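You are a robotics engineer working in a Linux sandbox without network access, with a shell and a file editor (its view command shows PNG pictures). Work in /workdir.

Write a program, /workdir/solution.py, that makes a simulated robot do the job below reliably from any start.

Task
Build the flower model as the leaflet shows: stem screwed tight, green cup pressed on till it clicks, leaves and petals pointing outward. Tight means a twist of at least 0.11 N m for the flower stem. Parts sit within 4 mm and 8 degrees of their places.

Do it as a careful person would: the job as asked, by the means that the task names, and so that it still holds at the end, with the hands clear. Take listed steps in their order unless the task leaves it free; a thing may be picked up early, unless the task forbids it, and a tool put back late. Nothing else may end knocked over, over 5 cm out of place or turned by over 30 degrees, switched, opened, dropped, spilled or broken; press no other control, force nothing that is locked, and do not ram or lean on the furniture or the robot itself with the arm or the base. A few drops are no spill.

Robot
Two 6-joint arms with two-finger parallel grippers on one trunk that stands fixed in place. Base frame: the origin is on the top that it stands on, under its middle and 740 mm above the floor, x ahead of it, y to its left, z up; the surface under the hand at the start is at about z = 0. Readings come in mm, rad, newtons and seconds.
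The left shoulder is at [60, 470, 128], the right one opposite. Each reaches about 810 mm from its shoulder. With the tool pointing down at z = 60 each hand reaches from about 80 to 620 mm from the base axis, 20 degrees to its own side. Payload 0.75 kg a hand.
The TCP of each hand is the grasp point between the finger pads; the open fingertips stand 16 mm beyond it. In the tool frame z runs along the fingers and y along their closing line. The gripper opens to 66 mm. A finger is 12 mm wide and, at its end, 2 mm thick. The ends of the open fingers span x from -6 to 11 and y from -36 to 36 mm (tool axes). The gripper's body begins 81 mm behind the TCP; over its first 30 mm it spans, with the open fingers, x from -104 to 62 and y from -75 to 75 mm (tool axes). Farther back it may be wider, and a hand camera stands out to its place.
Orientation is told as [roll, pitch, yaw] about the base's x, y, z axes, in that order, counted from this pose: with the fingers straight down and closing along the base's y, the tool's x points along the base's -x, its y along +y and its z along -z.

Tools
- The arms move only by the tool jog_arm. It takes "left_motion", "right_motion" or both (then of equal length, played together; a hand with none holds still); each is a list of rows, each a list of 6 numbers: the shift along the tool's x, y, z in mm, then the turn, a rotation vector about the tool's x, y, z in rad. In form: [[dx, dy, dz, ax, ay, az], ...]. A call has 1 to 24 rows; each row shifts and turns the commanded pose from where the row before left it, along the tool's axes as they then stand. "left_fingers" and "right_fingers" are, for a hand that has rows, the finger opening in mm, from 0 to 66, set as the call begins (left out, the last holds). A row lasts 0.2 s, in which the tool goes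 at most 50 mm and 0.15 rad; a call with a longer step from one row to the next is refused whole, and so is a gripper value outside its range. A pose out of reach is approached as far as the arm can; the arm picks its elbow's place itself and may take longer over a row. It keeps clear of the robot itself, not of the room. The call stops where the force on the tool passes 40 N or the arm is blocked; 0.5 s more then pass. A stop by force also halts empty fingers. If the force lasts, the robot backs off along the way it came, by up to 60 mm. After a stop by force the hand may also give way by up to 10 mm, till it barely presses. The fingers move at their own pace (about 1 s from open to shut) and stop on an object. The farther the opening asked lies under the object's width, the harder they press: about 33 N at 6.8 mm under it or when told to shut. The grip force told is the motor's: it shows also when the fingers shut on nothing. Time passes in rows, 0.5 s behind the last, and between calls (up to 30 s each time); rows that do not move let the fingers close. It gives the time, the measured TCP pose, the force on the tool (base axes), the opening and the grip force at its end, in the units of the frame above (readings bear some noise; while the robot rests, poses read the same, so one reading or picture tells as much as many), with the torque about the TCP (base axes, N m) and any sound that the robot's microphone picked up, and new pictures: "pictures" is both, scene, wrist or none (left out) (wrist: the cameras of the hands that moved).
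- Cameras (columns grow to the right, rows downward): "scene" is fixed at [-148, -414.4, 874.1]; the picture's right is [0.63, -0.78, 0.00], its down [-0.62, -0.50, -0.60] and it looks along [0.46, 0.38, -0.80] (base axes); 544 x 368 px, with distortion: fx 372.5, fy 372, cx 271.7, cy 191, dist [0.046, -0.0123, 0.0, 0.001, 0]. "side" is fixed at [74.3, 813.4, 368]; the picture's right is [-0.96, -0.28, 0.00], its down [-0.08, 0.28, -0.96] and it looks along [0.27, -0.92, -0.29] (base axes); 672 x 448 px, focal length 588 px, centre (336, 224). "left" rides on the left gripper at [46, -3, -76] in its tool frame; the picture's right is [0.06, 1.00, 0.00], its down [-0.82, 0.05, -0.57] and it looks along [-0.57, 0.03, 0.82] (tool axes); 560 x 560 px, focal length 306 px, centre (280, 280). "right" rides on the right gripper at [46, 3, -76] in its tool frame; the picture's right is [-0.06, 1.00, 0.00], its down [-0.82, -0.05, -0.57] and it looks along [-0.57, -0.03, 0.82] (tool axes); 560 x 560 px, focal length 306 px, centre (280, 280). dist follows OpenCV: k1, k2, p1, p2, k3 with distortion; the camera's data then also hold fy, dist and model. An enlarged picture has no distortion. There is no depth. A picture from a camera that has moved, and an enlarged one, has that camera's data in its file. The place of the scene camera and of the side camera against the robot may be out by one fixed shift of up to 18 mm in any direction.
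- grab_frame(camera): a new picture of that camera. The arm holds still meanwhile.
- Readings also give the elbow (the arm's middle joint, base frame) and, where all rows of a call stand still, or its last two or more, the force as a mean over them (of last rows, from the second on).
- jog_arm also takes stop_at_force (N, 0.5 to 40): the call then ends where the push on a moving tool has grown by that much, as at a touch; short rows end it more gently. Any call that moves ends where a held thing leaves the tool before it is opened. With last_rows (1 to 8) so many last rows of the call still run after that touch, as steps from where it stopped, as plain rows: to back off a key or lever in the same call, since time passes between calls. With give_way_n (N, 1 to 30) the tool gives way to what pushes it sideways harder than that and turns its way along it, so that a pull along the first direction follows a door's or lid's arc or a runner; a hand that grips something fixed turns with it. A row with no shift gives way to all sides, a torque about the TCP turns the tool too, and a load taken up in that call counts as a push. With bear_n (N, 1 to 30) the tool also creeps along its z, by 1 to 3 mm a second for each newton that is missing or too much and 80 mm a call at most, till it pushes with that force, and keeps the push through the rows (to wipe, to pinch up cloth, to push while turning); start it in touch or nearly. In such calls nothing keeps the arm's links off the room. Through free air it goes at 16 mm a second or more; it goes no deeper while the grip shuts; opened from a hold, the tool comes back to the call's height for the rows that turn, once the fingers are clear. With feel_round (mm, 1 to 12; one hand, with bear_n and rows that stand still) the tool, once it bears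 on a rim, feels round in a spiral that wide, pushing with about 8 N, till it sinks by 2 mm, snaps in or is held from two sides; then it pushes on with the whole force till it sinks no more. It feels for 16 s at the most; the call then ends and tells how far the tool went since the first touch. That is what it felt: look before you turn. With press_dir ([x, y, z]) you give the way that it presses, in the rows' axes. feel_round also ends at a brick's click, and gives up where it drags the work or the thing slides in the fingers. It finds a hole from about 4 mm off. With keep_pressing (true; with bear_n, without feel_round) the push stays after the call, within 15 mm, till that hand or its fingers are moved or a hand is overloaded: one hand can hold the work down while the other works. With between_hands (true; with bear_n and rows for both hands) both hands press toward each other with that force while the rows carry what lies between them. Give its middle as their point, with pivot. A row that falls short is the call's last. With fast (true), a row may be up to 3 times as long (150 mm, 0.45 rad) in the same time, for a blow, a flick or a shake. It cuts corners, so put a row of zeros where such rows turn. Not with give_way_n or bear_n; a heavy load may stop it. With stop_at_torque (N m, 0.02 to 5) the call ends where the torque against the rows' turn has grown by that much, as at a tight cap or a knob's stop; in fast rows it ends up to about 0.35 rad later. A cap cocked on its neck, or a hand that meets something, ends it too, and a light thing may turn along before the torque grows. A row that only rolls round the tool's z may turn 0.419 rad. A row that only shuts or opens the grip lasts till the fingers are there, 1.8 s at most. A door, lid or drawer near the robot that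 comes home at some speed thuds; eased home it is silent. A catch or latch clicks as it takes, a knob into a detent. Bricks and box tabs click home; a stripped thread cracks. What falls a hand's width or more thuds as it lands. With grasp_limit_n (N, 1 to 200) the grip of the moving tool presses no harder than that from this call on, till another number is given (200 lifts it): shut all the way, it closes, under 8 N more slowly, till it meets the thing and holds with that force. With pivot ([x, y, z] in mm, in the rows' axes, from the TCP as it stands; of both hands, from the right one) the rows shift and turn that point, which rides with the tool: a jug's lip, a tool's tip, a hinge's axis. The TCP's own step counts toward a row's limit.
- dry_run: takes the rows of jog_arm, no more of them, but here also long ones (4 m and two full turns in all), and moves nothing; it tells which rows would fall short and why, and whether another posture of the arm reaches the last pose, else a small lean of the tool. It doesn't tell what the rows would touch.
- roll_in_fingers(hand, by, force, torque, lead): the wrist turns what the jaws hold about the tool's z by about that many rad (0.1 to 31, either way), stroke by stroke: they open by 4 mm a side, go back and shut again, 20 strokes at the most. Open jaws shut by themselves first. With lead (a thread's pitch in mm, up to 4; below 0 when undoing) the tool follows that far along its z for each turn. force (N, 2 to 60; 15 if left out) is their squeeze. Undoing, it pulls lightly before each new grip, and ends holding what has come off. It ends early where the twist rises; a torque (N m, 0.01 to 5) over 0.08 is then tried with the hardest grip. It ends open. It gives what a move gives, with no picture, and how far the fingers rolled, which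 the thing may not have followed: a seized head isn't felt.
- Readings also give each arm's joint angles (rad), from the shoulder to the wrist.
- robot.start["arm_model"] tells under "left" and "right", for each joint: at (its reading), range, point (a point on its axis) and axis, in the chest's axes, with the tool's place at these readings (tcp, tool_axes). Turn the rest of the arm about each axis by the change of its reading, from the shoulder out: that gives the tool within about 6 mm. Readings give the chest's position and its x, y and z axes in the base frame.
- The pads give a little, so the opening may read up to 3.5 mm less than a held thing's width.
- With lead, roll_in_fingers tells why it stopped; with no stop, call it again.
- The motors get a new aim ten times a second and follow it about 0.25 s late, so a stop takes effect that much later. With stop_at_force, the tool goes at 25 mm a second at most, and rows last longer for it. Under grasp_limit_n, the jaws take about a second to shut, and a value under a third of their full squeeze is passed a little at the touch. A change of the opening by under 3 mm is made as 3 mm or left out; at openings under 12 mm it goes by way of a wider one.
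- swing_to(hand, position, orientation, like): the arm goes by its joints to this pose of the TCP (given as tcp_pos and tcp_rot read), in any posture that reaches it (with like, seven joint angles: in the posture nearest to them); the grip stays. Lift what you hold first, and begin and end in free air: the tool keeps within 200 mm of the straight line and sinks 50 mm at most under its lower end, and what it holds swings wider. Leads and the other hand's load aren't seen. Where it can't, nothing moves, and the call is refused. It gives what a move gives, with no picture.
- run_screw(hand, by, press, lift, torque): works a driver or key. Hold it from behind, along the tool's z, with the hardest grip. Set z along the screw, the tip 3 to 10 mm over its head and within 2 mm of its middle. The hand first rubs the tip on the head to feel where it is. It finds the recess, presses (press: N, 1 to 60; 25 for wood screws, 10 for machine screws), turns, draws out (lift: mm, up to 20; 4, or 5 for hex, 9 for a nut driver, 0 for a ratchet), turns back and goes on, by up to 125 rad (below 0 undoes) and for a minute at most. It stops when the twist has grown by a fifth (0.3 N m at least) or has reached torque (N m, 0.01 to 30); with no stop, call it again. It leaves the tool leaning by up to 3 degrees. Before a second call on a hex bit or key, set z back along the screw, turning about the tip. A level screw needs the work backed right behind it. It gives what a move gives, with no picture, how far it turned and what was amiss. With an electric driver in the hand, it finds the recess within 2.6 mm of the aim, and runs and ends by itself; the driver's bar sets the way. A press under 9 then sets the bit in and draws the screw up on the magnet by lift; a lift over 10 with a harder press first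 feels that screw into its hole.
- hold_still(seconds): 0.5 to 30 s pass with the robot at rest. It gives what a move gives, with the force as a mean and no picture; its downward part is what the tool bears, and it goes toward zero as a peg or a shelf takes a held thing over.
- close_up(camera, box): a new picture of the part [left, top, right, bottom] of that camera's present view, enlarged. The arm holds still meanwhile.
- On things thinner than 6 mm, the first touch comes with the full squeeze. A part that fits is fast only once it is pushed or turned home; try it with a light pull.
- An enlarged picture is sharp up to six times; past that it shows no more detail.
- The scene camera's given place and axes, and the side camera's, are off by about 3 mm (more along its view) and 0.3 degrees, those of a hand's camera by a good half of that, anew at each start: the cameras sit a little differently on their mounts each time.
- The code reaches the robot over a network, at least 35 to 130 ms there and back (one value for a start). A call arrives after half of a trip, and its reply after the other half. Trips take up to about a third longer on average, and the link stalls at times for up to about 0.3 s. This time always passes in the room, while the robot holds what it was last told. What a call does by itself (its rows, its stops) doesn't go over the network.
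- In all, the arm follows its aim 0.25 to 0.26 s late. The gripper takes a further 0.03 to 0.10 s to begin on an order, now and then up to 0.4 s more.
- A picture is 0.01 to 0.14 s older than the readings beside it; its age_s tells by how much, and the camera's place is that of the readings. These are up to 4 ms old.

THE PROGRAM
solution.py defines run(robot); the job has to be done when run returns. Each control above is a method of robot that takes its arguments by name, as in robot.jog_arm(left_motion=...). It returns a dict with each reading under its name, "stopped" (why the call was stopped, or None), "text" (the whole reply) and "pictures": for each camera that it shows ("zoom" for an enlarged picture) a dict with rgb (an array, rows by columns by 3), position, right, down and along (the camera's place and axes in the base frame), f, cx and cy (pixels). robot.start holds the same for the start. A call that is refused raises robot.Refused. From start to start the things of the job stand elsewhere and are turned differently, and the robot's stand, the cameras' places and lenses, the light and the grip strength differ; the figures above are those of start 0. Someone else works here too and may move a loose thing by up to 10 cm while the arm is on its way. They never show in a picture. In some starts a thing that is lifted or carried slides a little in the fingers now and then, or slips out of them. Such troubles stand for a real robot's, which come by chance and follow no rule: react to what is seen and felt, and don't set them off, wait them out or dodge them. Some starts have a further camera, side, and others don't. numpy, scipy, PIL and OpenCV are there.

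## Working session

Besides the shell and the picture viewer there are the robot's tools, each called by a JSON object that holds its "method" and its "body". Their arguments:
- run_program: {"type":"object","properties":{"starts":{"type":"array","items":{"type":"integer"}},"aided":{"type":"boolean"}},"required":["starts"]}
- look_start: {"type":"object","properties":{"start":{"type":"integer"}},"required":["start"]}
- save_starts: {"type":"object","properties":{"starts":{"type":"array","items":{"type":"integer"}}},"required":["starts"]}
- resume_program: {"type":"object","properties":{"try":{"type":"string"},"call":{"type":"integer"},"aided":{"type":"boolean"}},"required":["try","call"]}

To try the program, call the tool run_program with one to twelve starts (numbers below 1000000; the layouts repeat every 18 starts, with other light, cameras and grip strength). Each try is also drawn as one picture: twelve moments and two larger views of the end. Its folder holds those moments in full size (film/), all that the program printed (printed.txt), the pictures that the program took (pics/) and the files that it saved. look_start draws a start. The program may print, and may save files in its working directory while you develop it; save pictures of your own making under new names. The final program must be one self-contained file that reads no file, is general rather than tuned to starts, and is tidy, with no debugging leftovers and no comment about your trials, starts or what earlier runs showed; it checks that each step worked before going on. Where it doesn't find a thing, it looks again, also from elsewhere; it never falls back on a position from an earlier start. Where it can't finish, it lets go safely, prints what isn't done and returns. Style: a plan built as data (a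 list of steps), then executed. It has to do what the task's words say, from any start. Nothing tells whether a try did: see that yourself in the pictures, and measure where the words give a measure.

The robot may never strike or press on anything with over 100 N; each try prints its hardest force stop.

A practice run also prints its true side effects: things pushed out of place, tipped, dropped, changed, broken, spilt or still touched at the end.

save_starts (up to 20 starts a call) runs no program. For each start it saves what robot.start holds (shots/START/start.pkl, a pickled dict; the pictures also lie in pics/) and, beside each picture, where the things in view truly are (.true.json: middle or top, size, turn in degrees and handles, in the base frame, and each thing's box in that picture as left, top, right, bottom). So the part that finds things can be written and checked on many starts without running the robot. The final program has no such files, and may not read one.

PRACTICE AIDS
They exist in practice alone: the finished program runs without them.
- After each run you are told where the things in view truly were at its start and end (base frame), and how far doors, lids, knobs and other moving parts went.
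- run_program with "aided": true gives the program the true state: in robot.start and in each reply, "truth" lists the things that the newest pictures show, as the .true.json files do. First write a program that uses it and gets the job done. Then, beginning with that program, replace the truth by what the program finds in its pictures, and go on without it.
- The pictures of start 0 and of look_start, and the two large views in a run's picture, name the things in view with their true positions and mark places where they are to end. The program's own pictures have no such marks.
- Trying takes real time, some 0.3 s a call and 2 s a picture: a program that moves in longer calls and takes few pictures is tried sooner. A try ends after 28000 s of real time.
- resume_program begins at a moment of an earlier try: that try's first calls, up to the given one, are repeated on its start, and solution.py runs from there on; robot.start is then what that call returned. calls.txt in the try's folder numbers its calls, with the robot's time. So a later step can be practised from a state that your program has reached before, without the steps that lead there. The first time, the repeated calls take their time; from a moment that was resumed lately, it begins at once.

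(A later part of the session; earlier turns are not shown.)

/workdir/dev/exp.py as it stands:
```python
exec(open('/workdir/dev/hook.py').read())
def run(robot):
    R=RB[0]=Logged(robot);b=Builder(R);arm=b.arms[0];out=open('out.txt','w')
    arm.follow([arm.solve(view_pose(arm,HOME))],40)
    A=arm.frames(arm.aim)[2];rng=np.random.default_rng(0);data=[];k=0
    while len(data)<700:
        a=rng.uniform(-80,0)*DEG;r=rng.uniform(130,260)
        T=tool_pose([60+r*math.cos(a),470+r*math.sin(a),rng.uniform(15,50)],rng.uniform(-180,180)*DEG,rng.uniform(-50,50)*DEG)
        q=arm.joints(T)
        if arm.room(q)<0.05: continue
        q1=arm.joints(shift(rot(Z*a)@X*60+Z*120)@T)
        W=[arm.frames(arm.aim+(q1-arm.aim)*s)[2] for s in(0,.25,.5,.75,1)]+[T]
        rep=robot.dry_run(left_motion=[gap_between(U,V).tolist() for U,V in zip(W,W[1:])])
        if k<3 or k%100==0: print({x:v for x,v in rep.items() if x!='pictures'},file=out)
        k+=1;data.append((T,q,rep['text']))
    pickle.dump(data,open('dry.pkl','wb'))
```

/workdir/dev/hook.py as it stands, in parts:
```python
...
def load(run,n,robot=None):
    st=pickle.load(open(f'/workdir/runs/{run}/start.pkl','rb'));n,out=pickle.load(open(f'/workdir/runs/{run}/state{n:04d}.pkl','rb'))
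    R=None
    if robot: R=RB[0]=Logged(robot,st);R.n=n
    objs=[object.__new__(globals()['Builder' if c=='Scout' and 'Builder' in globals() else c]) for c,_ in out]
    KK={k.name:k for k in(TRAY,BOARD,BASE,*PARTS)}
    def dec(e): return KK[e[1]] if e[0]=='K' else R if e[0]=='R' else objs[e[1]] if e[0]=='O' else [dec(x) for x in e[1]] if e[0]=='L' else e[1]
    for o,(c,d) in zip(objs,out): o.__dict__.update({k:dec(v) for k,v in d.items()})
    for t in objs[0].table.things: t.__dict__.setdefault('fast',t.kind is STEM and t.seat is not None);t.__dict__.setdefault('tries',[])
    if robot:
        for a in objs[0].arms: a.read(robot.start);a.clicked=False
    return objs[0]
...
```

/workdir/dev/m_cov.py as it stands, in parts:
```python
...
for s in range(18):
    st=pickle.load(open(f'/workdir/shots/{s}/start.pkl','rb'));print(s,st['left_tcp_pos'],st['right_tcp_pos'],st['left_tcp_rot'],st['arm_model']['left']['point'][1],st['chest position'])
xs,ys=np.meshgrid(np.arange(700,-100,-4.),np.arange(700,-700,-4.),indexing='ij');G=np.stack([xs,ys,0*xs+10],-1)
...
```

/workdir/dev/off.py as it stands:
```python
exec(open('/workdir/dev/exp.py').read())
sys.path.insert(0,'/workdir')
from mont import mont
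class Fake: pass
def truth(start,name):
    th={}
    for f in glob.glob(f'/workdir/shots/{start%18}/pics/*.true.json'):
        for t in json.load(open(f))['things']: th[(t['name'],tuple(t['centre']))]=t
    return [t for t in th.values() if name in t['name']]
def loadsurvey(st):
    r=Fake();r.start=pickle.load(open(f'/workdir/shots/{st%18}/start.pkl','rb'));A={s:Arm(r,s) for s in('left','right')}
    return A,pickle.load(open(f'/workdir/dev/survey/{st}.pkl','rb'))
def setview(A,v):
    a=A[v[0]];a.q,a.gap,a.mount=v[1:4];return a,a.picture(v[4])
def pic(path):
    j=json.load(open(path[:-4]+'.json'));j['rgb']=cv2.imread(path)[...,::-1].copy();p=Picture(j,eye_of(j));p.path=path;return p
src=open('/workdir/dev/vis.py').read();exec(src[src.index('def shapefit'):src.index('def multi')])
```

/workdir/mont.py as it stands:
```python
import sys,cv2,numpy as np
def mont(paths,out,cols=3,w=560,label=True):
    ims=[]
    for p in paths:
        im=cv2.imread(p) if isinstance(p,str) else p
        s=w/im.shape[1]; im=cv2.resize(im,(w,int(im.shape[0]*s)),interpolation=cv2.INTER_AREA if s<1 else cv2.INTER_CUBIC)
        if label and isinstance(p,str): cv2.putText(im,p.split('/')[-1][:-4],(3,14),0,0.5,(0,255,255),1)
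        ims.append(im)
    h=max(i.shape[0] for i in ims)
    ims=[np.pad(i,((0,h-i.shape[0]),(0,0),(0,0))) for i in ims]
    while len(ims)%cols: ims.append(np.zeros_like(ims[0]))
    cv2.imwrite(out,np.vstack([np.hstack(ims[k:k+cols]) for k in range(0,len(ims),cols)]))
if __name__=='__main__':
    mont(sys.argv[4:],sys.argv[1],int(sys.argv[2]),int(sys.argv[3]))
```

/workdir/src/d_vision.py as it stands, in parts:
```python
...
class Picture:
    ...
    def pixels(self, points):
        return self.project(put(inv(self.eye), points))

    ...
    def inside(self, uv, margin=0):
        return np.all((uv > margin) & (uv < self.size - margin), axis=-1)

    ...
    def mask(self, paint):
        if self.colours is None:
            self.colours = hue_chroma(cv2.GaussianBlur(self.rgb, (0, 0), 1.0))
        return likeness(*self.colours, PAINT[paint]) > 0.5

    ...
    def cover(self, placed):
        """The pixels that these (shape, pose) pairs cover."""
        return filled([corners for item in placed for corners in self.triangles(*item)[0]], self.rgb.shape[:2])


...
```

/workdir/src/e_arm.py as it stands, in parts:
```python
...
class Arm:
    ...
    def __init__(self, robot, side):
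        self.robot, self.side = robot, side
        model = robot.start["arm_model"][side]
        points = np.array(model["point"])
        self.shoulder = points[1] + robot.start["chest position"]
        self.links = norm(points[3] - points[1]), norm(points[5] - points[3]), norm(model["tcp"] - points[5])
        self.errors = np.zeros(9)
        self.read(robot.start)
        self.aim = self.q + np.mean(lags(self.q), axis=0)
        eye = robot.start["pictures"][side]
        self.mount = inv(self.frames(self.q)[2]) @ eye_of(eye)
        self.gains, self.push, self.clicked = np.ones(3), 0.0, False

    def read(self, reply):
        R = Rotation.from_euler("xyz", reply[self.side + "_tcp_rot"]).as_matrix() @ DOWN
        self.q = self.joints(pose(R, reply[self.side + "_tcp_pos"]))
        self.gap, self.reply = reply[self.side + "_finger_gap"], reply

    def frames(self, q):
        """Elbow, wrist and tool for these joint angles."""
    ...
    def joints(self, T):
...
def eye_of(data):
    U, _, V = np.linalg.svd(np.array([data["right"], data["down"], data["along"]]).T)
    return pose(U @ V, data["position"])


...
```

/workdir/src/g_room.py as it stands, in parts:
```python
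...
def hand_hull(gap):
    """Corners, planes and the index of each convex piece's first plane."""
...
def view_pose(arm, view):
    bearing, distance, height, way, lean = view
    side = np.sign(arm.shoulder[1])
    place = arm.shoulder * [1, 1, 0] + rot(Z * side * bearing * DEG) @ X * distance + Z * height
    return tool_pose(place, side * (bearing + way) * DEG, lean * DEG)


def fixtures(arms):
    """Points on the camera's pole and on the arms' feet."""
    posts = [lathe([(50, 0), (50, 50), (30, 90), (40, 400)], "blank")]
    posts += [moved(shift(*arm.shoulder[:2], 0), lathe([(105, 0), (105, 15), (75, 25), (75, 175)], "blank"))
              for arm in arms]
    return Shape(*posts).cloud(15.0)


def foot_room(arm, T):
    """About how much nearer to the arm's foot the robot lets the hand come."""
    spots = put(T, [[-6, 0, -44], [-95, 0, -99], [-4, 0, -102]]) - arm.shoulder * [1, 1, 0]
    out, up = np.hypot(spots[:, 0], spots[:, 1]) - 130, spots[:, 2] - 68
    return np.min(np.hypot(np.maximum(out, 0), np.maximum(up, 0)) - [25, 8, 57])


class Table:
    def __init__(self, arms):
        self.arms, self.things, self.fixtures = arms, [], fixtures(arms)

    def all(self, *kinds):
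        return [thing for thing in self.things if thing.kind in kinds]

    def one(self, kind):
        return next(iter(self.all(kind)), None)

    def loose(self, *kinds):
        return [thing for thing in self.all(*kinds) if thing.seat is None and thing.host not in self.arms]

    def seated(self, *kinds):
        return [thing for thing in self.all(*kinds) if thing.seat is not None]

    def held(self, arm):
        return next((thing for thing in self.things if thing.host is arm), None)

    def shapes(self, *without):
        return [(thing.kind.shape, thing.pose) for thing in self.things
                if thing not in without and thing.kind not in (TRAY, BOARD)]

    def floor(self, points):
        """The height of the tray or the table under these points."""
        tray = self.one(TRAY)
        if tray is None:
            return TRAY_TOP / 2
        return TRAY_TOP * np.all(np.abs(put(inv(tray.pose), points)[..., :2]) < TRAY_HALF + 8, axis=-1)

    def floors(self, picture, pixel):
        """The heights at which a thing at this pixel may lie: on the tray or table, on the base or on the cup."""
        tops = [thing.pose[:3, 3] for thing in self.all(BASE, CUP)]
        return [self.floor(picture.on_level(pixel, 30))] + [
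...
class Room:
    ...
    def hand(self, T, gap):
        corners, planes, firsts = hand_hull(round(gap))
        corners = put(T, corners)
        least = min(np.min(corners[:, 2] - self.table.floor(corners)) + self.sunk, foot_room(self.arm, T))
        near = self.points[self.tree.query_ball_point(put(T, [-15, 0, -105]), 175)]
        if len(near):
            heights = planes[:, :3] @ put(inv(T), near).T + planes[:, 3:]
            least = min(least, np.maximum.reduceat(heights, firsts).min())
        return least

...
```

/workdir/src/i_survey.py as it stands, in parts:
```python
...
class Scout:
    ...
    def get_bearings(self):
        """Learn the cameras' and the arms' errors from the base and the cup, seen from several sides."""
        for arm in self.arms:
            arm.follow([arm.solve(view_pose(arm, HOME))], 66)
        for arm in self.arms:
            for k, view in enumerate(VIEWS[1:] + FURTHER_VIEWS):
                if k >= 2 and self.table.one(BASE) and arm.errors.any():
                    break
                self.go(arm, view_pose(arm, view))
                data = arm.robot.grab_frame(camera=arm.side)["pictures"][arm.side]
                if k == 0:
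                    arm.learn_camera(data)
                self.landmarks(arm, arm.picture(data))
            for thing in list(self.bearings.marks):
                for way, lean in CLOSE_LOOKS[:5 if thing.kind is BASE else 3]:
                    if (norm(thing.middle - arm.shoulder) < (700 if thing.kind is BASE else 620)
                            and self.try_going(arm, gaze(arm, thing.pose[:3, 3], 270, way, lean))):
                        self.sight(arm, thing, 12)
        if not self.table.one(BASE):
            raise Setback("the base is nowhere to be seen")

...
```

```bash
cd /workdir; sed -n '730,742p' runs/058_start1/calls.log | cut -c1-330; echo; sed -n '650,658p' runs/058_start7/calls.log | cut -c1-330; echo; grep -nE "^(72[0-9]|73[0-9]|74[0-2]) " runs/058_start1/trace.txt | cut -c1-150 | tail -40; ls runs/058_start1 | grep -v '^o0' | head -50
```

```text
730 t=928.7 jog_arm {'left_motion': 1} pos [352.2, 95.6, 241.5] F [3.4, -3.1, 10.7] M [-0.36, -0.24, -0.03] gap 12.0 33.3 | 
731 t=929.5 jog_arm {'left_motion': 1} pos [352.1, 94.4, 236.8] F [-5.5, 7.4, -3.7] M [-0.12, -0.22, -0.03] gap 12.0 33.2 | 
732 t=930.7 jog_arm {'left_motion': 3} pos [351.8, 95.2, 233.1] F [8.2, -9.5, 3.2] M [-0.07, 0.06, 0.0] gap 12.0 33.4 | 
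733 t=931.6 jog_arm {'left_motion': 2} pos [351.9, 95.3, 229.4] F [8.8, -11.1, 5.1] M [-0.04, 0.09, -0.02] gap 12.0 32.8 | 
734 t=932.4 jog_arm {'left_motion': 1} pos [351.9, 95.3, 229.4] F [6.9, -8.8, 2.0] M [0.03, 0.1, -0.01] gap 12.0 33.5 | 
735 t=933.5 jog_arm {'left_motion': 1, 'left_fingers': 31.6} pos [351.8, 95.5, 229.9] F [5.5, -8.5, 2.1] M [0.0, 0.06, 0.0] gap 32.1 0.1 | 
736 t=935.0 jog_arm {'left_motion': 5} pos [351.6, 96.9, 263.7] F [-5.8, 7.6, -4.4] M [-0.16, -0.03, 0.02] gap 32.1 0.0 | 
737 t=None close_up {'camera': 'left', 'box': [223, 109, 345, 231]} 
738 t=939.2 jog_arm {'left_motion': 16} pos [357.8, 498.2, 331.1] F [6.5, -0.2, 2.7] M [-0.09, -0.16, -0.02] gap 32.1 0.1 | 
739 t=942.5 jog_arm {'right_motion': 16, 'right_fingers': 31.6} pos [286.7, -310.7, 166.2] F [-0.3, -1.6, -3.8] M [0.12, -0.17, 0.14] gap 32.1 0.0 | the right upper arm leant on something, up to 25 N | stops so far: 1 | stopped in row 14 (right hand): the arm was blocked; the commanded pose is now the measured one
740 t=945.4 jog_arm {'right_motion': 12} pos [352.6, -495.2, 334.2] F [-4.5, 0.0, -5.7] M [-0.07, -0.2, -0.05] gap 32.1 0.1 | the right upper arm leant on something, up to 9 N | stops so far: 1
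741 t=947.8 jog_arm {'left_motion': 9} pos [203.7, 167.1, 319.8] F [-3.9, 5.8, -4.9] M [0.1, -0.04, 0.01] gap 32.1 0.1 | stops so far: 1
742 t=None grab_frame {'camera': 'left'} 

650 t=822.1 jog_arm {'left_motion': 1} pos [238.3, 12.0, 195.4] F [5.0, -13.9, 5.8] M [0.2, 0.01, -0.01] gap 12.3 32.4 | 
651 t=822.9 jog_arm {'left_motion': 1} pos [238.1, 12.2, 195.5] F [5.8, -14.5, 2.8] M [0.19, 0.05, -0.03] gap 12.3 32.3 | 
652 t=824.2 jog_arm {'left_motion': 1, 'left_fingers': 32.0} pos [237.8, 12.8, 195.7] F [-3.9, 8.2, -4.8] M [-0.2, -0.01, -0.03] gap 32.4 0.0 | 
653 t=825.8 jog_arm {'left_motion': 5} pos [237.2, 12.5, 231.5] F [-5.3, 12.9, -6.2] M [-0.14, -0.13, 0.02] gap 32.4 0.0 | 
654 t=None close_up {'camera': 'left', 'box': [131, 0, 465, 334]} 
655 t=829.4 jog_arm {'left_motion': 14} pos [355.0, 501.4, 330.2] F [7.4, 0.3, 5.2] M [-0.05, -0.22, -0.01] gap 32.4 0.1 | 
656 t=832.1 jog_arm {'right_motion': 9, 'right_fingers': 44.0} pos [229.9, -512.8, 52.1] F [-0.8, 2.3, -2.7] M [-0.09, -0.1, -0.1] gap 44.4 0.2 | the right forearm leant on something, up to 18 N | stops so far: 1 | stopped in row 9 (right hand): the arm was blocked; the commanded pose is now the measured one
657 t=834.5 jog_arm {'right_motion': 9} pos [356.9, -496.1, 335.1] F [-0.4, -0.1, -5.7] M [0.04, -0.2, 0.01] gap 44.4 0.1 | stops so far: 1
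658 t=837.0 jog_arm {'left_motion': 9} pos [202.7, 173.2, 322.6] F [-4.0, 6.1, -4.8] M [0.17, 0.01, 0.02] gap 32.4 0.1 | stops so far: 1

493:723 over 1.2 [-0.4  1.  18.9]
494:724    lower [ 0.2  0.2 13.8] [6.0, -8.3, 4.4] 12.0
495:725    bear 1 [0. 0. 0.] [-0.2 -0.1 -0.1] [-4.8, 6.3, -1.1] None
496:726    bear 2 [0.1 0.1 0. ] [-0.  -0.  -0.2] [-4.9, 7.0, -0.8] None
497:727    bear 3 [0.1 0.1 0. ] [-0.1 -0.1 -0.2] [7.5, -9.3, 7.8] None
498:728    bear 3 [0.1 0.1 0. ] [-0.1  0.  -0.3] [6.6, -9.5, 6.2] None
499:729    bear 3 [0.2 0.1 0. ] [ 1.1 -0.3 -0.3] [8.0, -11.5, 7.0] None
500:730    bear 3 [-0.3  0.2  0. ] [ 0.6  0.9 -0.4] [3.4, -3.1, 10.7] None
501:731    bear 3 [-0.5 -0.2  0. ] [-1.1  1.2 -5.1] [-5.5, 7.4, -3.7] None
502:732    bear 3 [0. 0. 0.] [ 0.5  0.1 -3.7] [8.2, -9.5, 3.2] None
503:733    bear 3 [-0.2 -0.   0. ] [ 0.6  0.2 -7.4] [8.8, -11.1, 5.1] None
504:737  fit spot stamen 0.60 164 [356.4  93.5 173. ] tilt 2.3 d [-2.3  1.2 -0.3] [0.2 0.8 1.6]
505:737  fit spot stamen 0.60 164 [356.5  93.5 172.9] tilt 2.3 d [ 1.9  2.6 -0.3] [0.2 0.8 2.1]
506:737  fit spot stamen 0.60 164 [356.4  93.5 173. ] tilt 2.3 d [-5.7  4.1 -0.4] [0.2 0.8 1.7]
507:737 SEATED stamen [-2.3  1.2 -0.3  0.2  0.8  1.7]
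508:737 STATE put in stamen 4
509:739 SETBACK the right arm was stopped: stopped in row 14 (right hand): the arm was blocked; the commanded pose is now the measured one
510:739 STATE setback
calls.log
calls.txt
film
film.png
pics
printed.txt
solution.py
start.pkl
state0065.pkl
state0096.pkl
state0208.pkl
state0267.pkl
state0322.pkl
state0357.pkl
state0377.pkl
state0406.pkl
state0442.pkl
state0477.pkl
state0511.pkl
state0543.pkl
state0574.pkl
state0605.pkl
state0635.pkl
state0668.pkl
state0701.pkl
state0737.pkl
state0739.pkl
state0791.pkl
state0812.pkl
state0814.pkl
trace.txt
```

View /workdir/runs/058_start1/film.png

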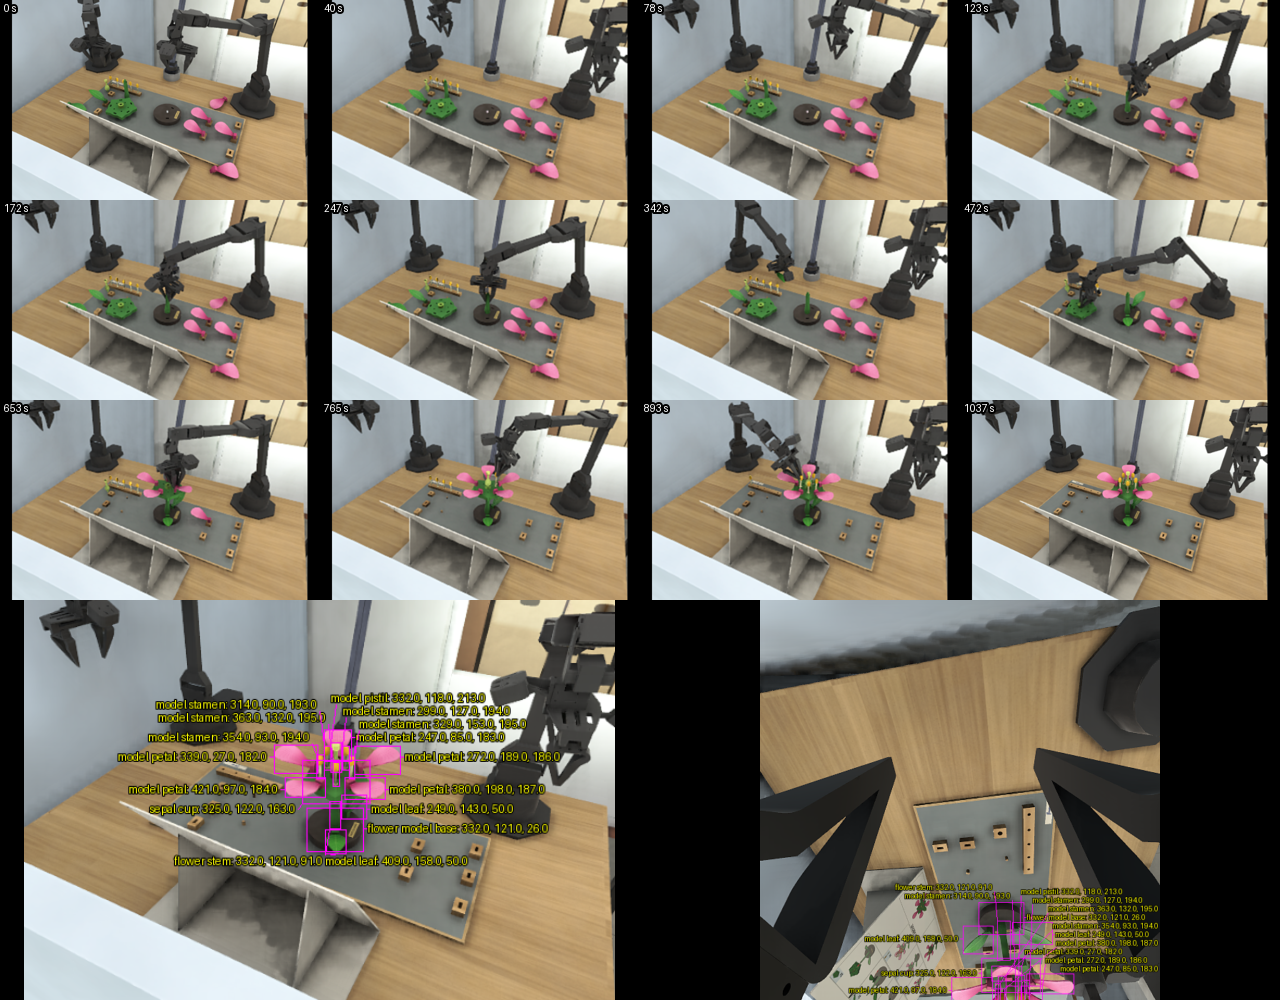

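```bash
cd /workdir; mkdir -p /tmp/w; cd /tmp/w; cat > e1.py <<'E'
exec(open('/workdir/dev/hook.py').read())
for run,n in(('058_start1',739),('058_start7',656)):
    b=load(run,n)
    a=b.arms[1];el,wr,T=a.frames(a.q);print(run,(a.q/DEG).round(),'elbow',el.round(),'wrist',wr.round(),'tcp',T[:3,3].round(),a.shoulder,a.links)
E
python3 e1.py; cd /workdir; grep -l "leant" runs/*/calls.log; grep -h "leant" runs/*/calls.log | cut -c1-260 | head -20; rm -f v/*; python3 mont.py v/a.png 3 520 runs/058_start1/film/*00* runs/058_start7/film/*00* runs/058_start10/film/*00* runs/058_start17/film/*00* 2>&1 | tail -1; ls runs/058_start1/film | head -20
```

```text
058_start1 [ 58. -11. 120. -36.  66.  45.] elbow [  29. -519.  428.] wrist [ 180. -278.  332.] tcp [ 287. -311.  166.] [  60.1 -470.   127.9] (305.832781107585, 300.0123164138433, 199.72007911073942)
058_start7 [ -42.   24.  121.   24.   88. -146.] elbow [ 152. -553.  408.] wrist [ 281. -670.  164.] tcp [ 230. -513.   52.] [  59.9 -470.1  128. ] (305.86279603770055, 300.018366104477, 199.8172414983252)
runs/058_start1/calls.log
runs/058_start7/calls.log
739 t=942.5 jog_arm {'right_motion': 16, 'right_fingers': 31.6} pos [286.7, -310.7, 166.2] F [-0.3, -1.6, -3.8] M [0.12, -0.17, 0.14] gap 32.1 0.0 | the right upper arm leant on something, up to 25 N | stops so far: 1 | stopped in row 14 (right hand): the arm 
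740 t=945.4 jog_arm {'right_motion': 12} pos [352.6, -495.2, 334.2] F [-4.5, 0.0, -5.7] M [-0.07, -0.2, -0.05] gap 32.1 0.1 | the right upper arm leant on something, up to 9 N | stops so far: 1
656 t=832.1 jog_arm {'right_motion': 9, 'right_fingers': 44.0} pos [229.9, -512.8, 52.1] F [-0.8, 2.3, -2.7] M [-0.09, -0.1, -0.1] gap 44.4 0.2 | the right forearm leant on something, up to 18 N | stops so far: 1 | stopped in row 9 (right hand): the arm was bl
00_0s.png
01_40s.png
02_78s.png
03_123s.png
04_172s.png
05_247s.png
06_342s.png
07_472s.png
08_653s.png
09_765s.png
10_893s.png
11_1037s.png
```

```bash
cd /workdir; rm -f v/*; python3 mont.py v/a.png 3 520 runs/058_start1/film/00_* runs/058_start7/film/00_* runs/058_start10/film/00_* runs/058_start17/film/00_* runs/049_start0/film/00_* runs/049_start3/film/00_*; ls shots; ls shots/1/pics shots/7/pics; python3 -c "
import json
for s in range(18):
    import glob
    th={}
    for f in glob.glob(f'/workdir/shots/{s}/pics/*.true.json'):
        j=json.load(open(f))
        for t in j['things']: th[t['name']]=t
    print(s,[ (n,t['centre']) for n,t in th.items() if not any(k in n for k in ('petal','leaf ','model leaf','stamen','pistil','cup','stem'))], [k for k in j if k!='things'])
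"
```

```text
0
1
10
11
12
13
14
15
16
17
2
3
4
5
6
7
8
9
shots/1/pics:
000_left.json
000_left.png
000_left.true.json
000_right.json
000_right.png
000_right.true.json
000_scene.json
000_scene.png
000_scene.true.json
000_side.json
000_side.png
000_side.true.json

shots/7/pics:
000_left.json
000_left.png
000_left.true.json
000_right.json
000_right.png
000_right.true.json
000_scene.json
000_scene.png
000_scene.true.json
000_side.json
000_side.png
000_side.true.json
0 [('flower model base', [338.0, -11.0, 26.0])] ['time_s']
1 [('flower model base', [332.0, 121.0, 26.0])] ['time_s']
2 [('flower model base', [289.0, 104.0, 26.0])] ['time_s']
3 [('flower model base', [306.0, -46.0, 26.0])] ['time_s']
4 [('flower model base', [323.0, -3.0, 26.0])] ['time_s']
5 [('flower model base', [311.0, 26.0, 26.0])] ['time_s']
6 [('flower model base', [224.0, 14.0, 26.0])] ['time_s']
7 [('flower model base', [271.0, -22.0, 26.0])] ['time_s']
8 [('flower model base', [338.0, 14.0, 26.0])] ['time_s']
9 [('flower model base', [290.0, 113.0, 26.0])] ['time_s']
10 [('flower model base', [363.0, 15.0, 26.0])] ['time_s']
11 [('flower model base', [258.0, 7.0, 26.0])] ['time_s']
12 [('flower model base', [205.0, 15.0, 26.0])] ['time_s']
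13 [('flower model base', [269.0, 67.0, 26.0])] ['time_s']
14 [('flower model base', [354.0, 7.0, 26.0])] ['time_s']
15 [('flower model base', [350.0, -17.0, 26.0])] ['time_s']
16 [('flower model base', [256.0, 46.0, 26.0])] ['time_s']
17 [('flower model base', [263.0, 36.0, 26.0])] ['time_s']
```

View /workdir/v/a.png

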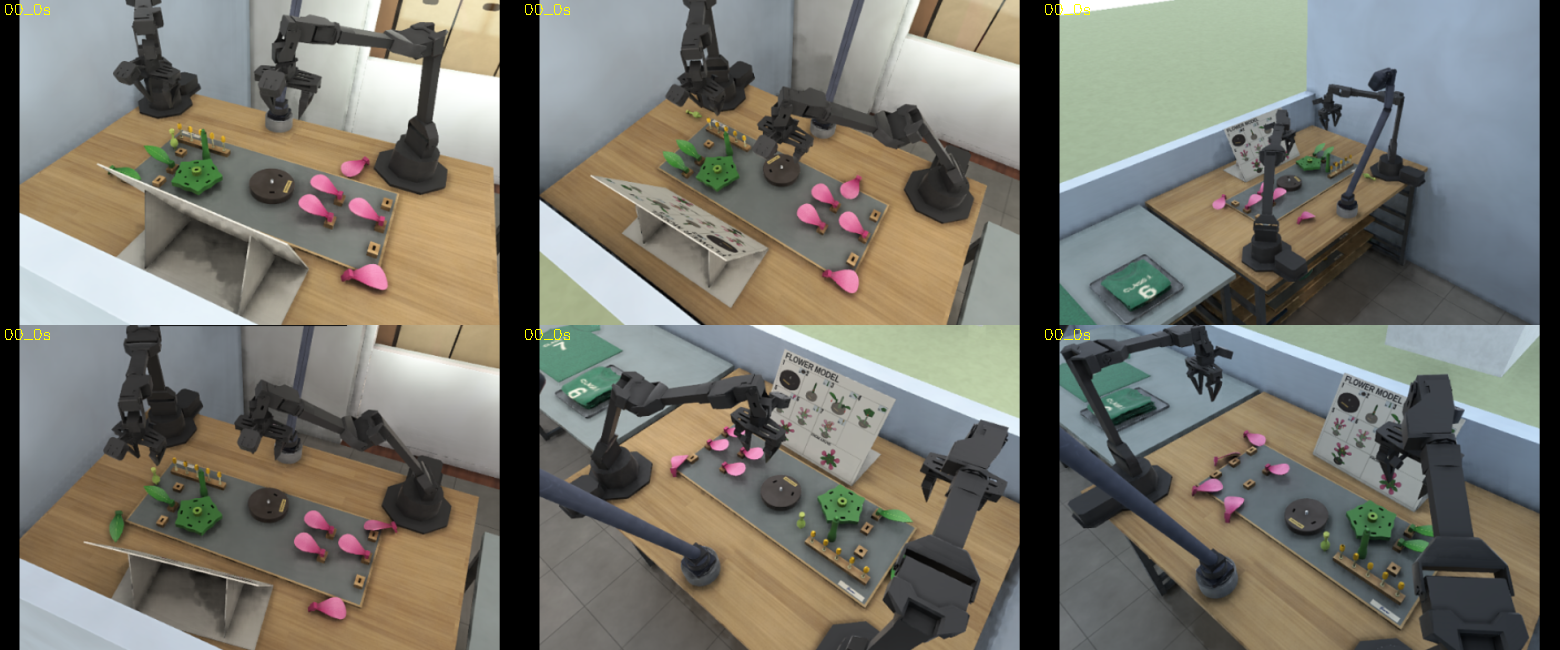

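```bash
cd /tmp/w; cat > e2.py <<'E'
import pickle,numpy as np,cv2
out=[]
for s in range(18):
    st=pickle.load(open(f'/workdir/shots/{s}/start.pkl','rb'))
    p=st['pictures']['scene']
    xs=np.arange(800,-200,-4.0);ys=np.arange(-150,-950,-4.0)
    Xg,Yg=np.meshgrid(xs,ys,indexing='ij');P=np.stack([Xg,Yg,0*Xg],-1)-np.array(p['position'])
    L=P@np.array([p['right'],p['down'],p['along']]).T
    uv,_=cv2.projectPoints(L.reshape(-1,3),np.zeros(3),np.zeros(3),np.array([[p['f'],0,p['cx']],[0,p.get('fy',p['f']),p['cy']],[0,0,1.]]),np.array(p.get('dist',[0]*5),float))
    uv=uv.reshape(*Xg.shape,2).astype(np.float32)
    im=cv2.remap(np.array(p['rgb'])[...,::-1],uv[...,0]-.5,uv[...,1]-.5,cv2.INTER_LINEAR)
    for y in(-600,-700): im[::4,int((-150-y)/4)]=(0,0,255)
    for x in(0,300,600): im[int((800-x)/4),::4]=(0,255,255)
    cv2.putText(im,str(s),(5,20),0,.7,(0,255,255),2);out.append(im)
    print(s,np.round(p['position']),np.round(st['right_tcp_pos']),np.round(st['right_elbow']),'side' in st['pictures'] and np.round(st['pictures']['side']['position']))
cv2.imwrite('/workdir/v/b.png',np.vstack([np.hstack(out[i:i+6]) for i in(0,6,12)]))
E
python3 e2.py
```

```text
0 [-148. -414.  874.] [ 401. -429.  266.] [ 109. -464.  430.] [ 74. 813. 368.]
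1 [1008.  409.  712.] [ 356. -218.  228.] [ 130. -411.  420.] [-327.  758.  460.]
2 [948.  92. 761.] [ 269. -105.  274.] [ 125. -356.  404.] [-746. 1169.  807.]
3 [-210. -462.  803.] [ 279. -312.  339.] [  53. -475.  434.] [142. 925. 387.]
4 [-360.  953. 1378.] [ 417. -382.  259.] [ 130. -453.  425.] [1057.  878.  632.]
5 [725. 598. 767.] [ 400. -362.  250.] [ 118. -452.  428.] [ -85.   -0. 1087.]
6 [-154.  579.  766.] [ 333. -253.  282.] [ 103. -435.  429.] [618. 787. 410.]
7 [822. 315. 895.] [ 322. -266.  228.] [  87. -449.  432.] [-728. 1859.  658.]
8 [968.  50. 819.] [ 340. -315.  305.] [  88. -455.  432.] [-129.  893. 1054.]
9 [1232.  529.  857.] [ 325. -137.  227.] [ 140. -369.  405.] [ 78. 933. 341.]
10 [-1003.  1446.  1238.] [ 327. -261.  266.] [  94. -443.  431.] [488. 918. 329.]
11 [-58. 620. 795.] [ 402. -404.  283.] [ 115. -459.  429.] [-609. 1310.  758.]
12 [-273. -490.  910.] [ 434. -360.  227.] [ 148. -444.  420.] [422. 909. 541.]
13 [847. 639. 657.] [ 344. -235.  227.] [ 115. -424.  425.] [-709. 1289.  806.]
14 [-368.  694. 1055.] [ 339. -244.  228.] [ 108. -431.  428.] [663. 833. 399.]
15 [1051.   56.  758.] [ 341. -241.  227.] [ 111. -429.  427.] [-126. 1190.  504.]
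16 [-290.  503.  764.] [ 306. -175.  248.] [ 116. -403.  421.] [576. 893. 431.]
17 [1091.  368. 1102.] [ 404. -284.  227.] [ 143. -425.  419.] [ -28.  120. 1035.]
```

View /workdir/v/b.png

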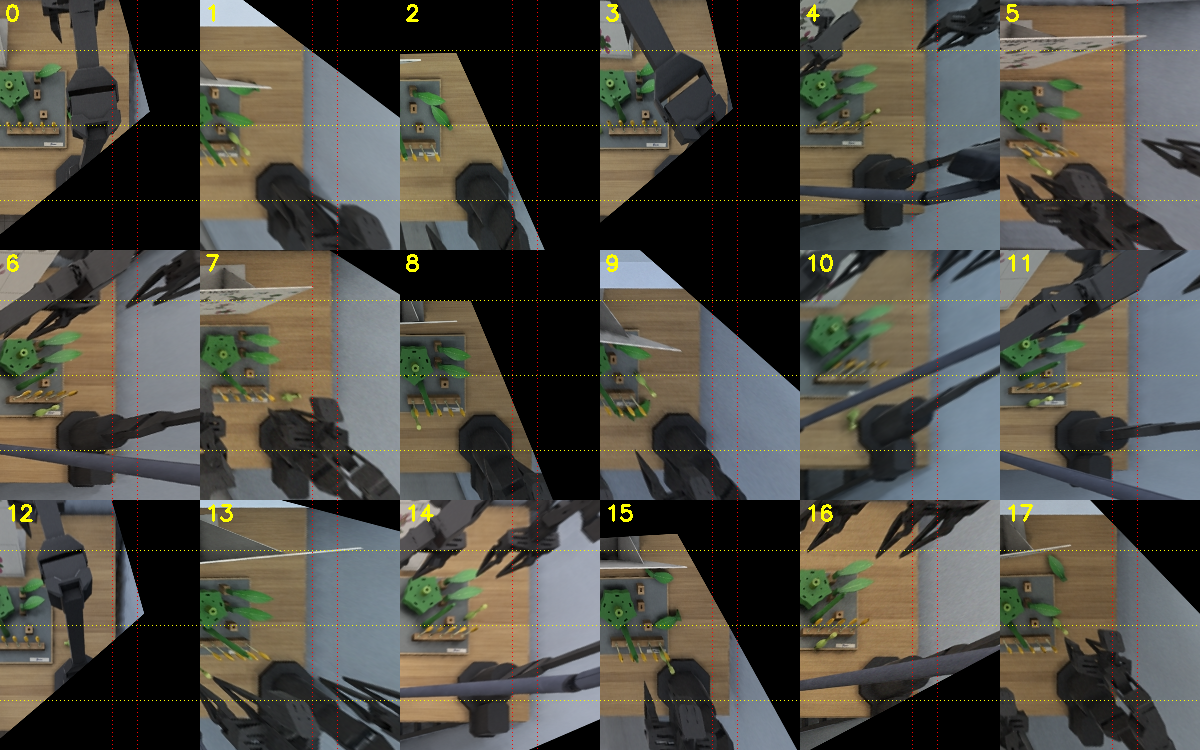

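```bash
cd /workdir; sed -n 1,100p src/d_vision.py; cat dev/t_plan.py
```

```text
# ----------------------------------------------------------------------------
# Vision: a shape's pose is found by drawing its outline onto the edges in a picture.
# ----------------------------------------------------------------------------
def hue_chroma(rgb):
    r, g, b = rgb[..., 0], rgb[..., 1], rgb[..., 2]
    level = (r + g + b) / 3 + 8
    u, v = (r - g) / level, ((r + g) / 2 - b) / level
    return np.arctan2(v, u) / DEG, np.hypot(u, v)


PAINT_TABLE = np.array([p or (0, 999, -1, 9, np.nan) for p in PAINTS.values()], float)


def likeness(hue, chroma, paint):
    """0..1: how well colours agree with a paint (an index, or an array of them)."""
    centre, width, least, most = (PAINT_TABLE[paint, k] for k in range(4))
    return (ramp(width - np.abs(wrap(hue - centre, 360)), -7, 7)
            * ramp(chroma - least, -0.05, 0.05) * ramp(most - chroma, -0.08, 0.08))


class Picture:
    """A picture without distortion. Its eye is the camera's pose in the frame that fits work in."""

    def __init__(self, data, eye, gains=(1, 1, 1), screens=()):
        self.rgb = np.asarray(data["rgb"], np.float32) * np.asarray(gains, np.float32)
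        self.f, self.centre = data["f"], np.array([data["cx"], data["cy"]])
        self.size = np.array(self.rgb.shape[1::-1])
        self.eye, self.screens = eye, list(screens)
        self.blurred, self.colours = {}, None

    def project(self, points):
        """Pixels of points that are given in the camera's frame."""
        return self.centre + self.f * points[..., :2] / np.maximum(points[..., 2:], 1.0)

    def pixels(self, points):
        return self.project(put(inv(self.eye), points))

    def rays(self, uv):
        uv = (np.asarray(uv, float) - self.centre) / self.f
        return np.concatenate([uv, np.ones_like(uv[..., :1])], -1) @ self.eye[:3, :3].T

    def on_level(self, uv, z):
        ray = self.rays(uv)
        return self.eye[:3, 3] + ray * (z - self.eye[2, 3]) / np.minimum(ray[..., 2:], -1e-3)

    def inside(self, uv, margin=0):
        return np.all((uv > margin) & (uv < self.size - margin), axis=-1)

    def sample(self, uv, blur=0.8):
        if blur not in self.blurred:
            self.blurred[blur] = cv2.GaussianBlur(self.rgb, (0, 0), blur)
        uv = (uv - 0.5).astype(np.float32)
        return cv2.remap(self.blurred[blur], uv[..., 0], uv[..., 1], cv2.INTER_LINEAR,
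                         borderMode=cv2.BORDER_REPLICATE)

    def mask(self, paint):
        if self.colours is None:
            self.colours = hue_chroma(cv2.GaussianBlur(self.rgb, (0, 0), 1.0))
        return likeness(*self.colours, PAINT[paint]) > 0.5

    def triangles(self, shape, T):
        """Pixels, depths and paints of the faces that the camera sees from the front."""
        T = inv(self.eye) @ T
        points = put(T, shape.points)
        keep = shape.facing(T) & (points[shape.faces, 2].min(1) > 4)
        faces = shape.faces[keep]
        return self.project(points)[faces], points[faces, 2], shape.paint[keep]

    def cover(self, placed):
        """The pixels that these (shape, pose) pairs cover."""
        return filled([corners for item in placed for corners in self.triangles(*item)[0]], self.rgb.shape[:2])


def filled(triangles, size):
    canvas = np.zeros(size, np.uint8)
    for corners in np.clip((np.array(triangles) - 0.5) * 16, -1e6, 1e6).astype(np.int32):
        cv2.fillConvexPoly(canvas, corners, 1, shift=4)
    return canvas > 0


def grown(mask, by):
    side = 2 * max(int(round(by)), 1) + 1
    return cv2.dilate(mask.astype(np.uint8), cv2.getStructuringElement(cv2.MORPH_ELLIPSE, (side, side))) > 0


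def surface_at(uv, triangles):
    """Depth and paint of the nearest face at each pixel."""
    corners, depths, paints = triangles
    low, high = corners.min(1), corners.max(1)
    near = np.nonzero(np.all((high > uv.min(0)) & (low < uv.max(0)), axis=1))[0]
    low, high = low[near], high[near]
    i, j = np.nonzero((uv[:, :1] >= low[:, 0]) & (uv[:, :1] <= high[:, 0])
                      & (uv[:, 1:] >= low[:, 1]) & (uv[:, 1:] <= high[:, 1]))
    j = near[j]
    d = corners[j] - uv[i, None]
    share = np.roll(d[..., 0], -1, 1) * np.roll(d[..., 1], -2, 1) - np.roll(d[..., 1], -1, 1) * np.roll(d[..., 0], -2, 1)
    hit = np.all(share <= 0, axis=1) & (share.sum(1) < -1e-9)
    i, j, share = i[hit], j[hit], share[hit]
exec(open('/workdir/dev/off.py').read())
MID={'petal':[40,0,13],'leaf':[44,0,20.5],'stamen':[0,0,21],'pistil':[0,0,25],'stem':[0,0,58.5],'cup':[-7,0,-11],'base':[0,0,-6]}
def world(st):
    r=Fake();r.start=pickle.load(open(f'/workdir/shots/{st%18}/start.pkl','rb'));arms=[Arm(r,s) for s in('left','right')]
    for a,s in zip(arms,(1,-1)): a.q=a.solve(tool_pose([359,s*496,330],-s*85*DEG))
    tb=Table(arms)
    for k in(BASE,CUP,STEM,LEAF,PETAL,PISTIL,STAMEN):
        for t in truth(st,k.name):
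            T=shift(t['centre'])@turn(Z,(t['yaw']-90*(k is BASE)+90*(k is CUP))*DEG)@turn(Y,t['tilt']*DEG)@shift(-np.array(MID[k.name]))
            tb.things.append(Thing(k,T))
    s=tb.one(STEM).pose[:3,3];tb.things+=[Thing(TRAY,shift(s[0]+40,s[1]+200,8)),Thing(BOARD,shift(s[0]+225,0,0))]
    return tb
def build(tb,verbose=False):
    base=tb.one(BASE);out=[]
    for kind in(STEM,LEAF,CUP,PETAL,PISTIL,STAMEN):
        host=base if kind in(STEM,LEAF,CUP) else tb.one(CUP);s=kind.name+':'
        far=np.mean([t.middle for t in tb.loose(kind)],0);sh=min(tb.arms,key=lambda a:norm(a.shoulder-far)).shoulder
        for seat in sorted(seats(kind),key=lambda S:-norm((host.pose@S)[:3,3]-sh)):
            S=host.pose@seat;h=choose(tb,tb.loose(kind),kind.grips,lambda room,g:room.stance(seatings(kind,S,g))[0])
            if h is None:
                th=tb.loose(kind)[0];t0=time.time();pl=lay_bys(tb,th,S);t1=time.time()
                h=choose(tb,[th],kind.all_grips,lambda room,g:room.stance(layings(kind,pl,g))[0]) if pl else None
                s+=f' R[{len(pl)},{h and round(h.cost)},{t1-t0:.0f}+{time.time()-t1:.0f}s]'
            else: th=h.thing;s+=' %.0f'%h.cost
            th.local=seat;th.host=host;th.seat=seat
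        out.append(s)
    return '  '.join(out)
if __name__=='__main__':
  for st in map(int,sys.argv[1:]):
    tb=world(st);t0=time.time();p=tb.one(BASE).pose[:3,3]
    print(st,[round(norm((p-a.shoulder)[:2])) for a in tb.arms],build(tb),'%.0fs'%(time.time()-t0))
```

```bash
cd /workdir; cat dev/off.py; ls runs/058_start1/pics | head -8; sed -n 1,66p runs/058_start1/calls.log | cut -c1-90 | grep -nE "grab|jog" | sed -n 14,50p
```

```text
exec(open('/workdir/dev/exp.py').read())
sys.path.insert(0,'/workdir')
from mont import mont
class Fake: pass
def truth(start,name):
    th={}
    for f in glob.glob(f'/workdir/shots/{start%18}/pics/*.true.json'):
        for t in json.load(open(f))['things']: th[(t['name'],tuple(t['centre']))]=t
    return [t for t in th.values() if name in t['name']]
def loadsurvey(st):
    r=Fake();r.start=pickle.load(open(f'/workdir/shots/{st%18}/start.pkl','rb'));A={s:Arm(r,s) for s in('left','right')}
    return A,pickle.load(open(f'/workdir/dev/survey/{st}.pkl','rb'))
def setview(A,v):
    a=A[v[0]];a.q,a.gap,a.mount=v[1:4];return a,a.picture(v[4])
def pic(path):
    j=json.load(open(path[:-4]+'.json'));j['rgb']=cv2.imread(path)[...,::-1].copy();p=Picture(j,eye_of(j));p.path=path;return p
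src=open('/workdir/dev/vis.py').read();exec(src[src.index('def shapefit'):src.index('def multi')])
000_left.json
000_left.png
000_right.json
000_right.png
000_scene.json
000_scene.png
000_side.json
000_side.png
20:20 t=40.2 jog_arm {'right_motion': 9} pos [198.2, -171.1, 320.4] F [-3.5, -5.0, -6.2] M [0
21:21 t=None grab_frame {'camera': 'right'} 
22:22 t=43.6 jog_arm {'right_motion': 13} pos [255.0, -192.4, 318.4] F [2.5, 3.8, 3.2] M [-0.
23:23 t=None grab_frame {'camera': 'right'} 
25:25 t=46.2 jog_arm {'right_motion': 6} pos [287.2, 50.3, 217.0] F [-5.5, -11.4, -5.6] M [-0
27:27 t=51.3 jog_arm {'right_motion': 20} pos [293.1, 69.8, 210.7] F [-5.1, -13.8, -5.3] M [0
29:29 t=54.4 jog_arm {'right_motion': 10} pos [199.2, -174.8, 320.8] F [4.1, 7.4, 4.7] M [0.1
30:30 t=None grab_frame {'camera': 'right'} 
34:34 t=58.5 jog_arm {'right_motion': 13} pos [252.2, -196.7, 320.1] F [3.6, 4.8, 3.2] M [-0.
35:35 t=None grab_frame {'camera': 'right'} 
44:44 t=64.9 jog_arm {'right_motion': 13} pos [356.4, -333.9, 329.8] F [-5.0, -1.9, -6.3] M [
45:45 t=None grab_frame {'camera': 'right'} 
46:46 t=67.3 jog_arm {'right_motion': 8} pos [82.2, -193.1, 329.0] F [1.8, 5.5, 5.0] M [-0.17
47:47 t=None grab_frame {'camera': 'right'} 
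48:48 t=71.5 jog_arm {'right_motion': 17} pos [354.4, -495.1, 331.1] F [-5.4, -0.1, -6.1] M [
49:49 t=None grab_frame {'camera': 'right'} 
50:50 t=74.0 jog_arm {'left_motion': 9} pos [201.4, 169.8, 320.5] F [-1.9, 3.1, -2.5] M [0.25
51:51 t=None grab_frame {'camera': 'left'} 
54:54 t=78.2 jog_arm {'left_motion': 13} pos [256.5, 190.6, 320.7] F [4.6, -6.7, 5.4] M [0.14
55:55 t=None grab_frame {'camera': 'left'} 
58:58 t=82.6 jog_arm {'left_motion': 13} pos [360.2, 332.3, 328.9] F [-5.8, 2.8, -6.1] M [-0.
59:59 t=None grab_frame {'camera': 'left'} 
62:62 t=85.8 jog_arm {'left_motion': 8} pos [86.0, 189.1, 330.3] F [1.5, -6.0, 4.5] M [0.14, 
63:63 t=None grab_frame {'camera': 'left'} 
64:64 t=90.0 jog_arm {'left_motion': 17} pos [360.4, 497.1, 330.9] F [-3.1, -0.2, -3.1] M [-0
65:65 t=None grab_frame {'camera': 'left'} 
66:66 t=102.3 jog_arm {'left_motion': 21, 'left_fingers': 36.5} pos [288.0, -99.5, 126.6] F [
```

```bash
cd /workdir; python3 - <<'E'
import re
def sub(f,a,b):
    s=open(f).read();assert s.count(a)==1,(f,a,s.count(a));open(f,'w').write(s.replace(a,b))
sub('src/g_room.py','''class Table:
    def __init__(self, arms):
        self.arms, self.things, self.fixtures = arms, [], fixtures(arms)
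''','''class Table:
    """edge: the y of its right edge, behind which a wall stands. It is no nearer than the arm's foot allows."""

    def __init__(self, arms):
        self.arms, self.things, self.fixtures = arms, [], fixtures(arms)
        self.edge = arms[1].shoulder[1] - 75

    def find_edge(self, pictures):
        """The edge is where the wood ends."""
        x, y = np.meshgrid(np.arange(180, 520, 8.0), np.arange(self.edge, -800, -4))
        votes = np.zeros(x.shape)
        for picture in pictures:
            points = np.stack([x, y, 0 * x], -1)
            uv = picture.pixels(points)
            shown = picture.inside(uv, 1) & (put(inv(picture.eye), points)[..., 2] < 650)
            column, row = uv[shown].astype(int).T
            votes[shown] += (picture.mask("wood")[row, column] - 0.4) * ~picture.cover(picture.screens)[row, column]
        self.edge = y[np.argmax(np.cumsum(votes.sum(1))), 0]

    def wall_room(self, arm, T, corners):
        """How far the hand and the back of the elbow keep from the wall."""
        if arm is self.arms[0]:
            return math.inf
        waist, lift = arm.joints(T)[:2]
        return min(arm.shoulder[1] + 300 * math.sin(lift - 0.2) * math.sin(waist), corners[:, 1].min() + 15) - self.edge
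''')
sub('src/g_room.py','''        least = min(np.min(corners[:, 2] - self.table.floor(corners)) + self.sunk, foot_room(self.arm, T))
''','''        least = min(np.min(corners[:, 2] - self.table.floor(corners)) + self.sunk, foot_room(self.arm, T),
                    self.table.wall_room(self.arm, T, corners))
''')
E
cd /tmp/w; cat > e3.py <<'E'
exec(open('/workdir/dev/off.py').read())
import re
for run in('058_start1','058_start7','058_start10','058_start17','049_start0','049_start3'):
    n=min(int(f[-8:-4]) for f in glob.glob(f'/workdir/runs/{run}/state*.pkl'))
    b=load(run,n);a=b.arms[1];st=pickle.load(open(f'/workdir/runs/{run}/start.pkl','rb'))
    fresh=Fake();fresh.start=st;a0=Arm(fresh,'right')
    files=[f for f in sorted(glob.glob(f'/workdir/runs/{run}/pics/*_right.png')) if int(os.path.basename(f)[:3])<=n][-5:]
    pics=[]
    for f in files:
        j=json.load(open(f[:-4]+'.json'));j['rgb']=cv2.imread(f)[...,::-1].copy()
        a.q=a.joints(eye_of(j)@inv(a0.mount));a.gap=66;pics.append(a.picture(j))
    b.table.edge=-545;b.table.find_edge(pics);e=b.table.edge
    each=[]
    for p in pics: b.table.edge=-545;b.table.find_edge([p]);each.append(b.table.edge)
    print(run,[os.path.basename(f)[:3] for f in files],e,each)
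b.table.edge=-545
for v in VIEWS+FURTHER_VIEWS:
    T=view_pose(a,v);print(v,round(b.table.wall_room(a,T,put(T,hand_hull(66)[0]))),end='; ')
E
python3 e3.py
```

```text
058_start1 ['038', '044', '055', '057', '060'] -557 [np.int64(-545), np.int64(-545), np.int64(-557), np.int64(-553), np.int64(-557)]
058_start7 ['029', '032', '061', '064', '074'] -657 [np.int64(-545), np.int64(-545), np.int64(-545), np.int64(-545), np.int64(-657)]
058_start10 ['046', '049', '061', '066', '070'] -657 [np.int64(-545), np.int64(-545), np.int64(-657), np.int64(-657), np.int64(-645)]
058_start17 ['032', '061', '064', '074', '080'] -609 [np.int64(-545), np.int64(-545), np.int64(-545), np.int64(-609), np.int64(-605)]
049_start0 ['030', '048', '051', '062', '067'] -653 [np.int64(-545), np.int64(-545), np.int64(-545), np.int64(-653), np.int64(-661)]
049_start3 ['032', '050', '056', '066', '070'] -649 [np.int64(-545), np.int64(-545), np.int64(-545), np.int64(-649), np.int64(-645)]
(5, 300, 330, -90, -5) 5; (-65, 330, 320, -90, 10) 61; (-55, 340, 320, 0, 5) 54; (-25, 330, 330, 70, 0) 69; (-85, 280, 330, 100, -10) 8; (-60, 400, 250, 0, 10) 80; (-20, 380, 250, 0, 5) 76; (-45, 300, 260, 160, -15) 7; (-100, 330, 280, -60, 0) 49; (20, 330, 280, 90, 0) -140; (-75, 420, 260, -90, 0) 138; (-35, 420, 260, 90, 0) 112; 
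```

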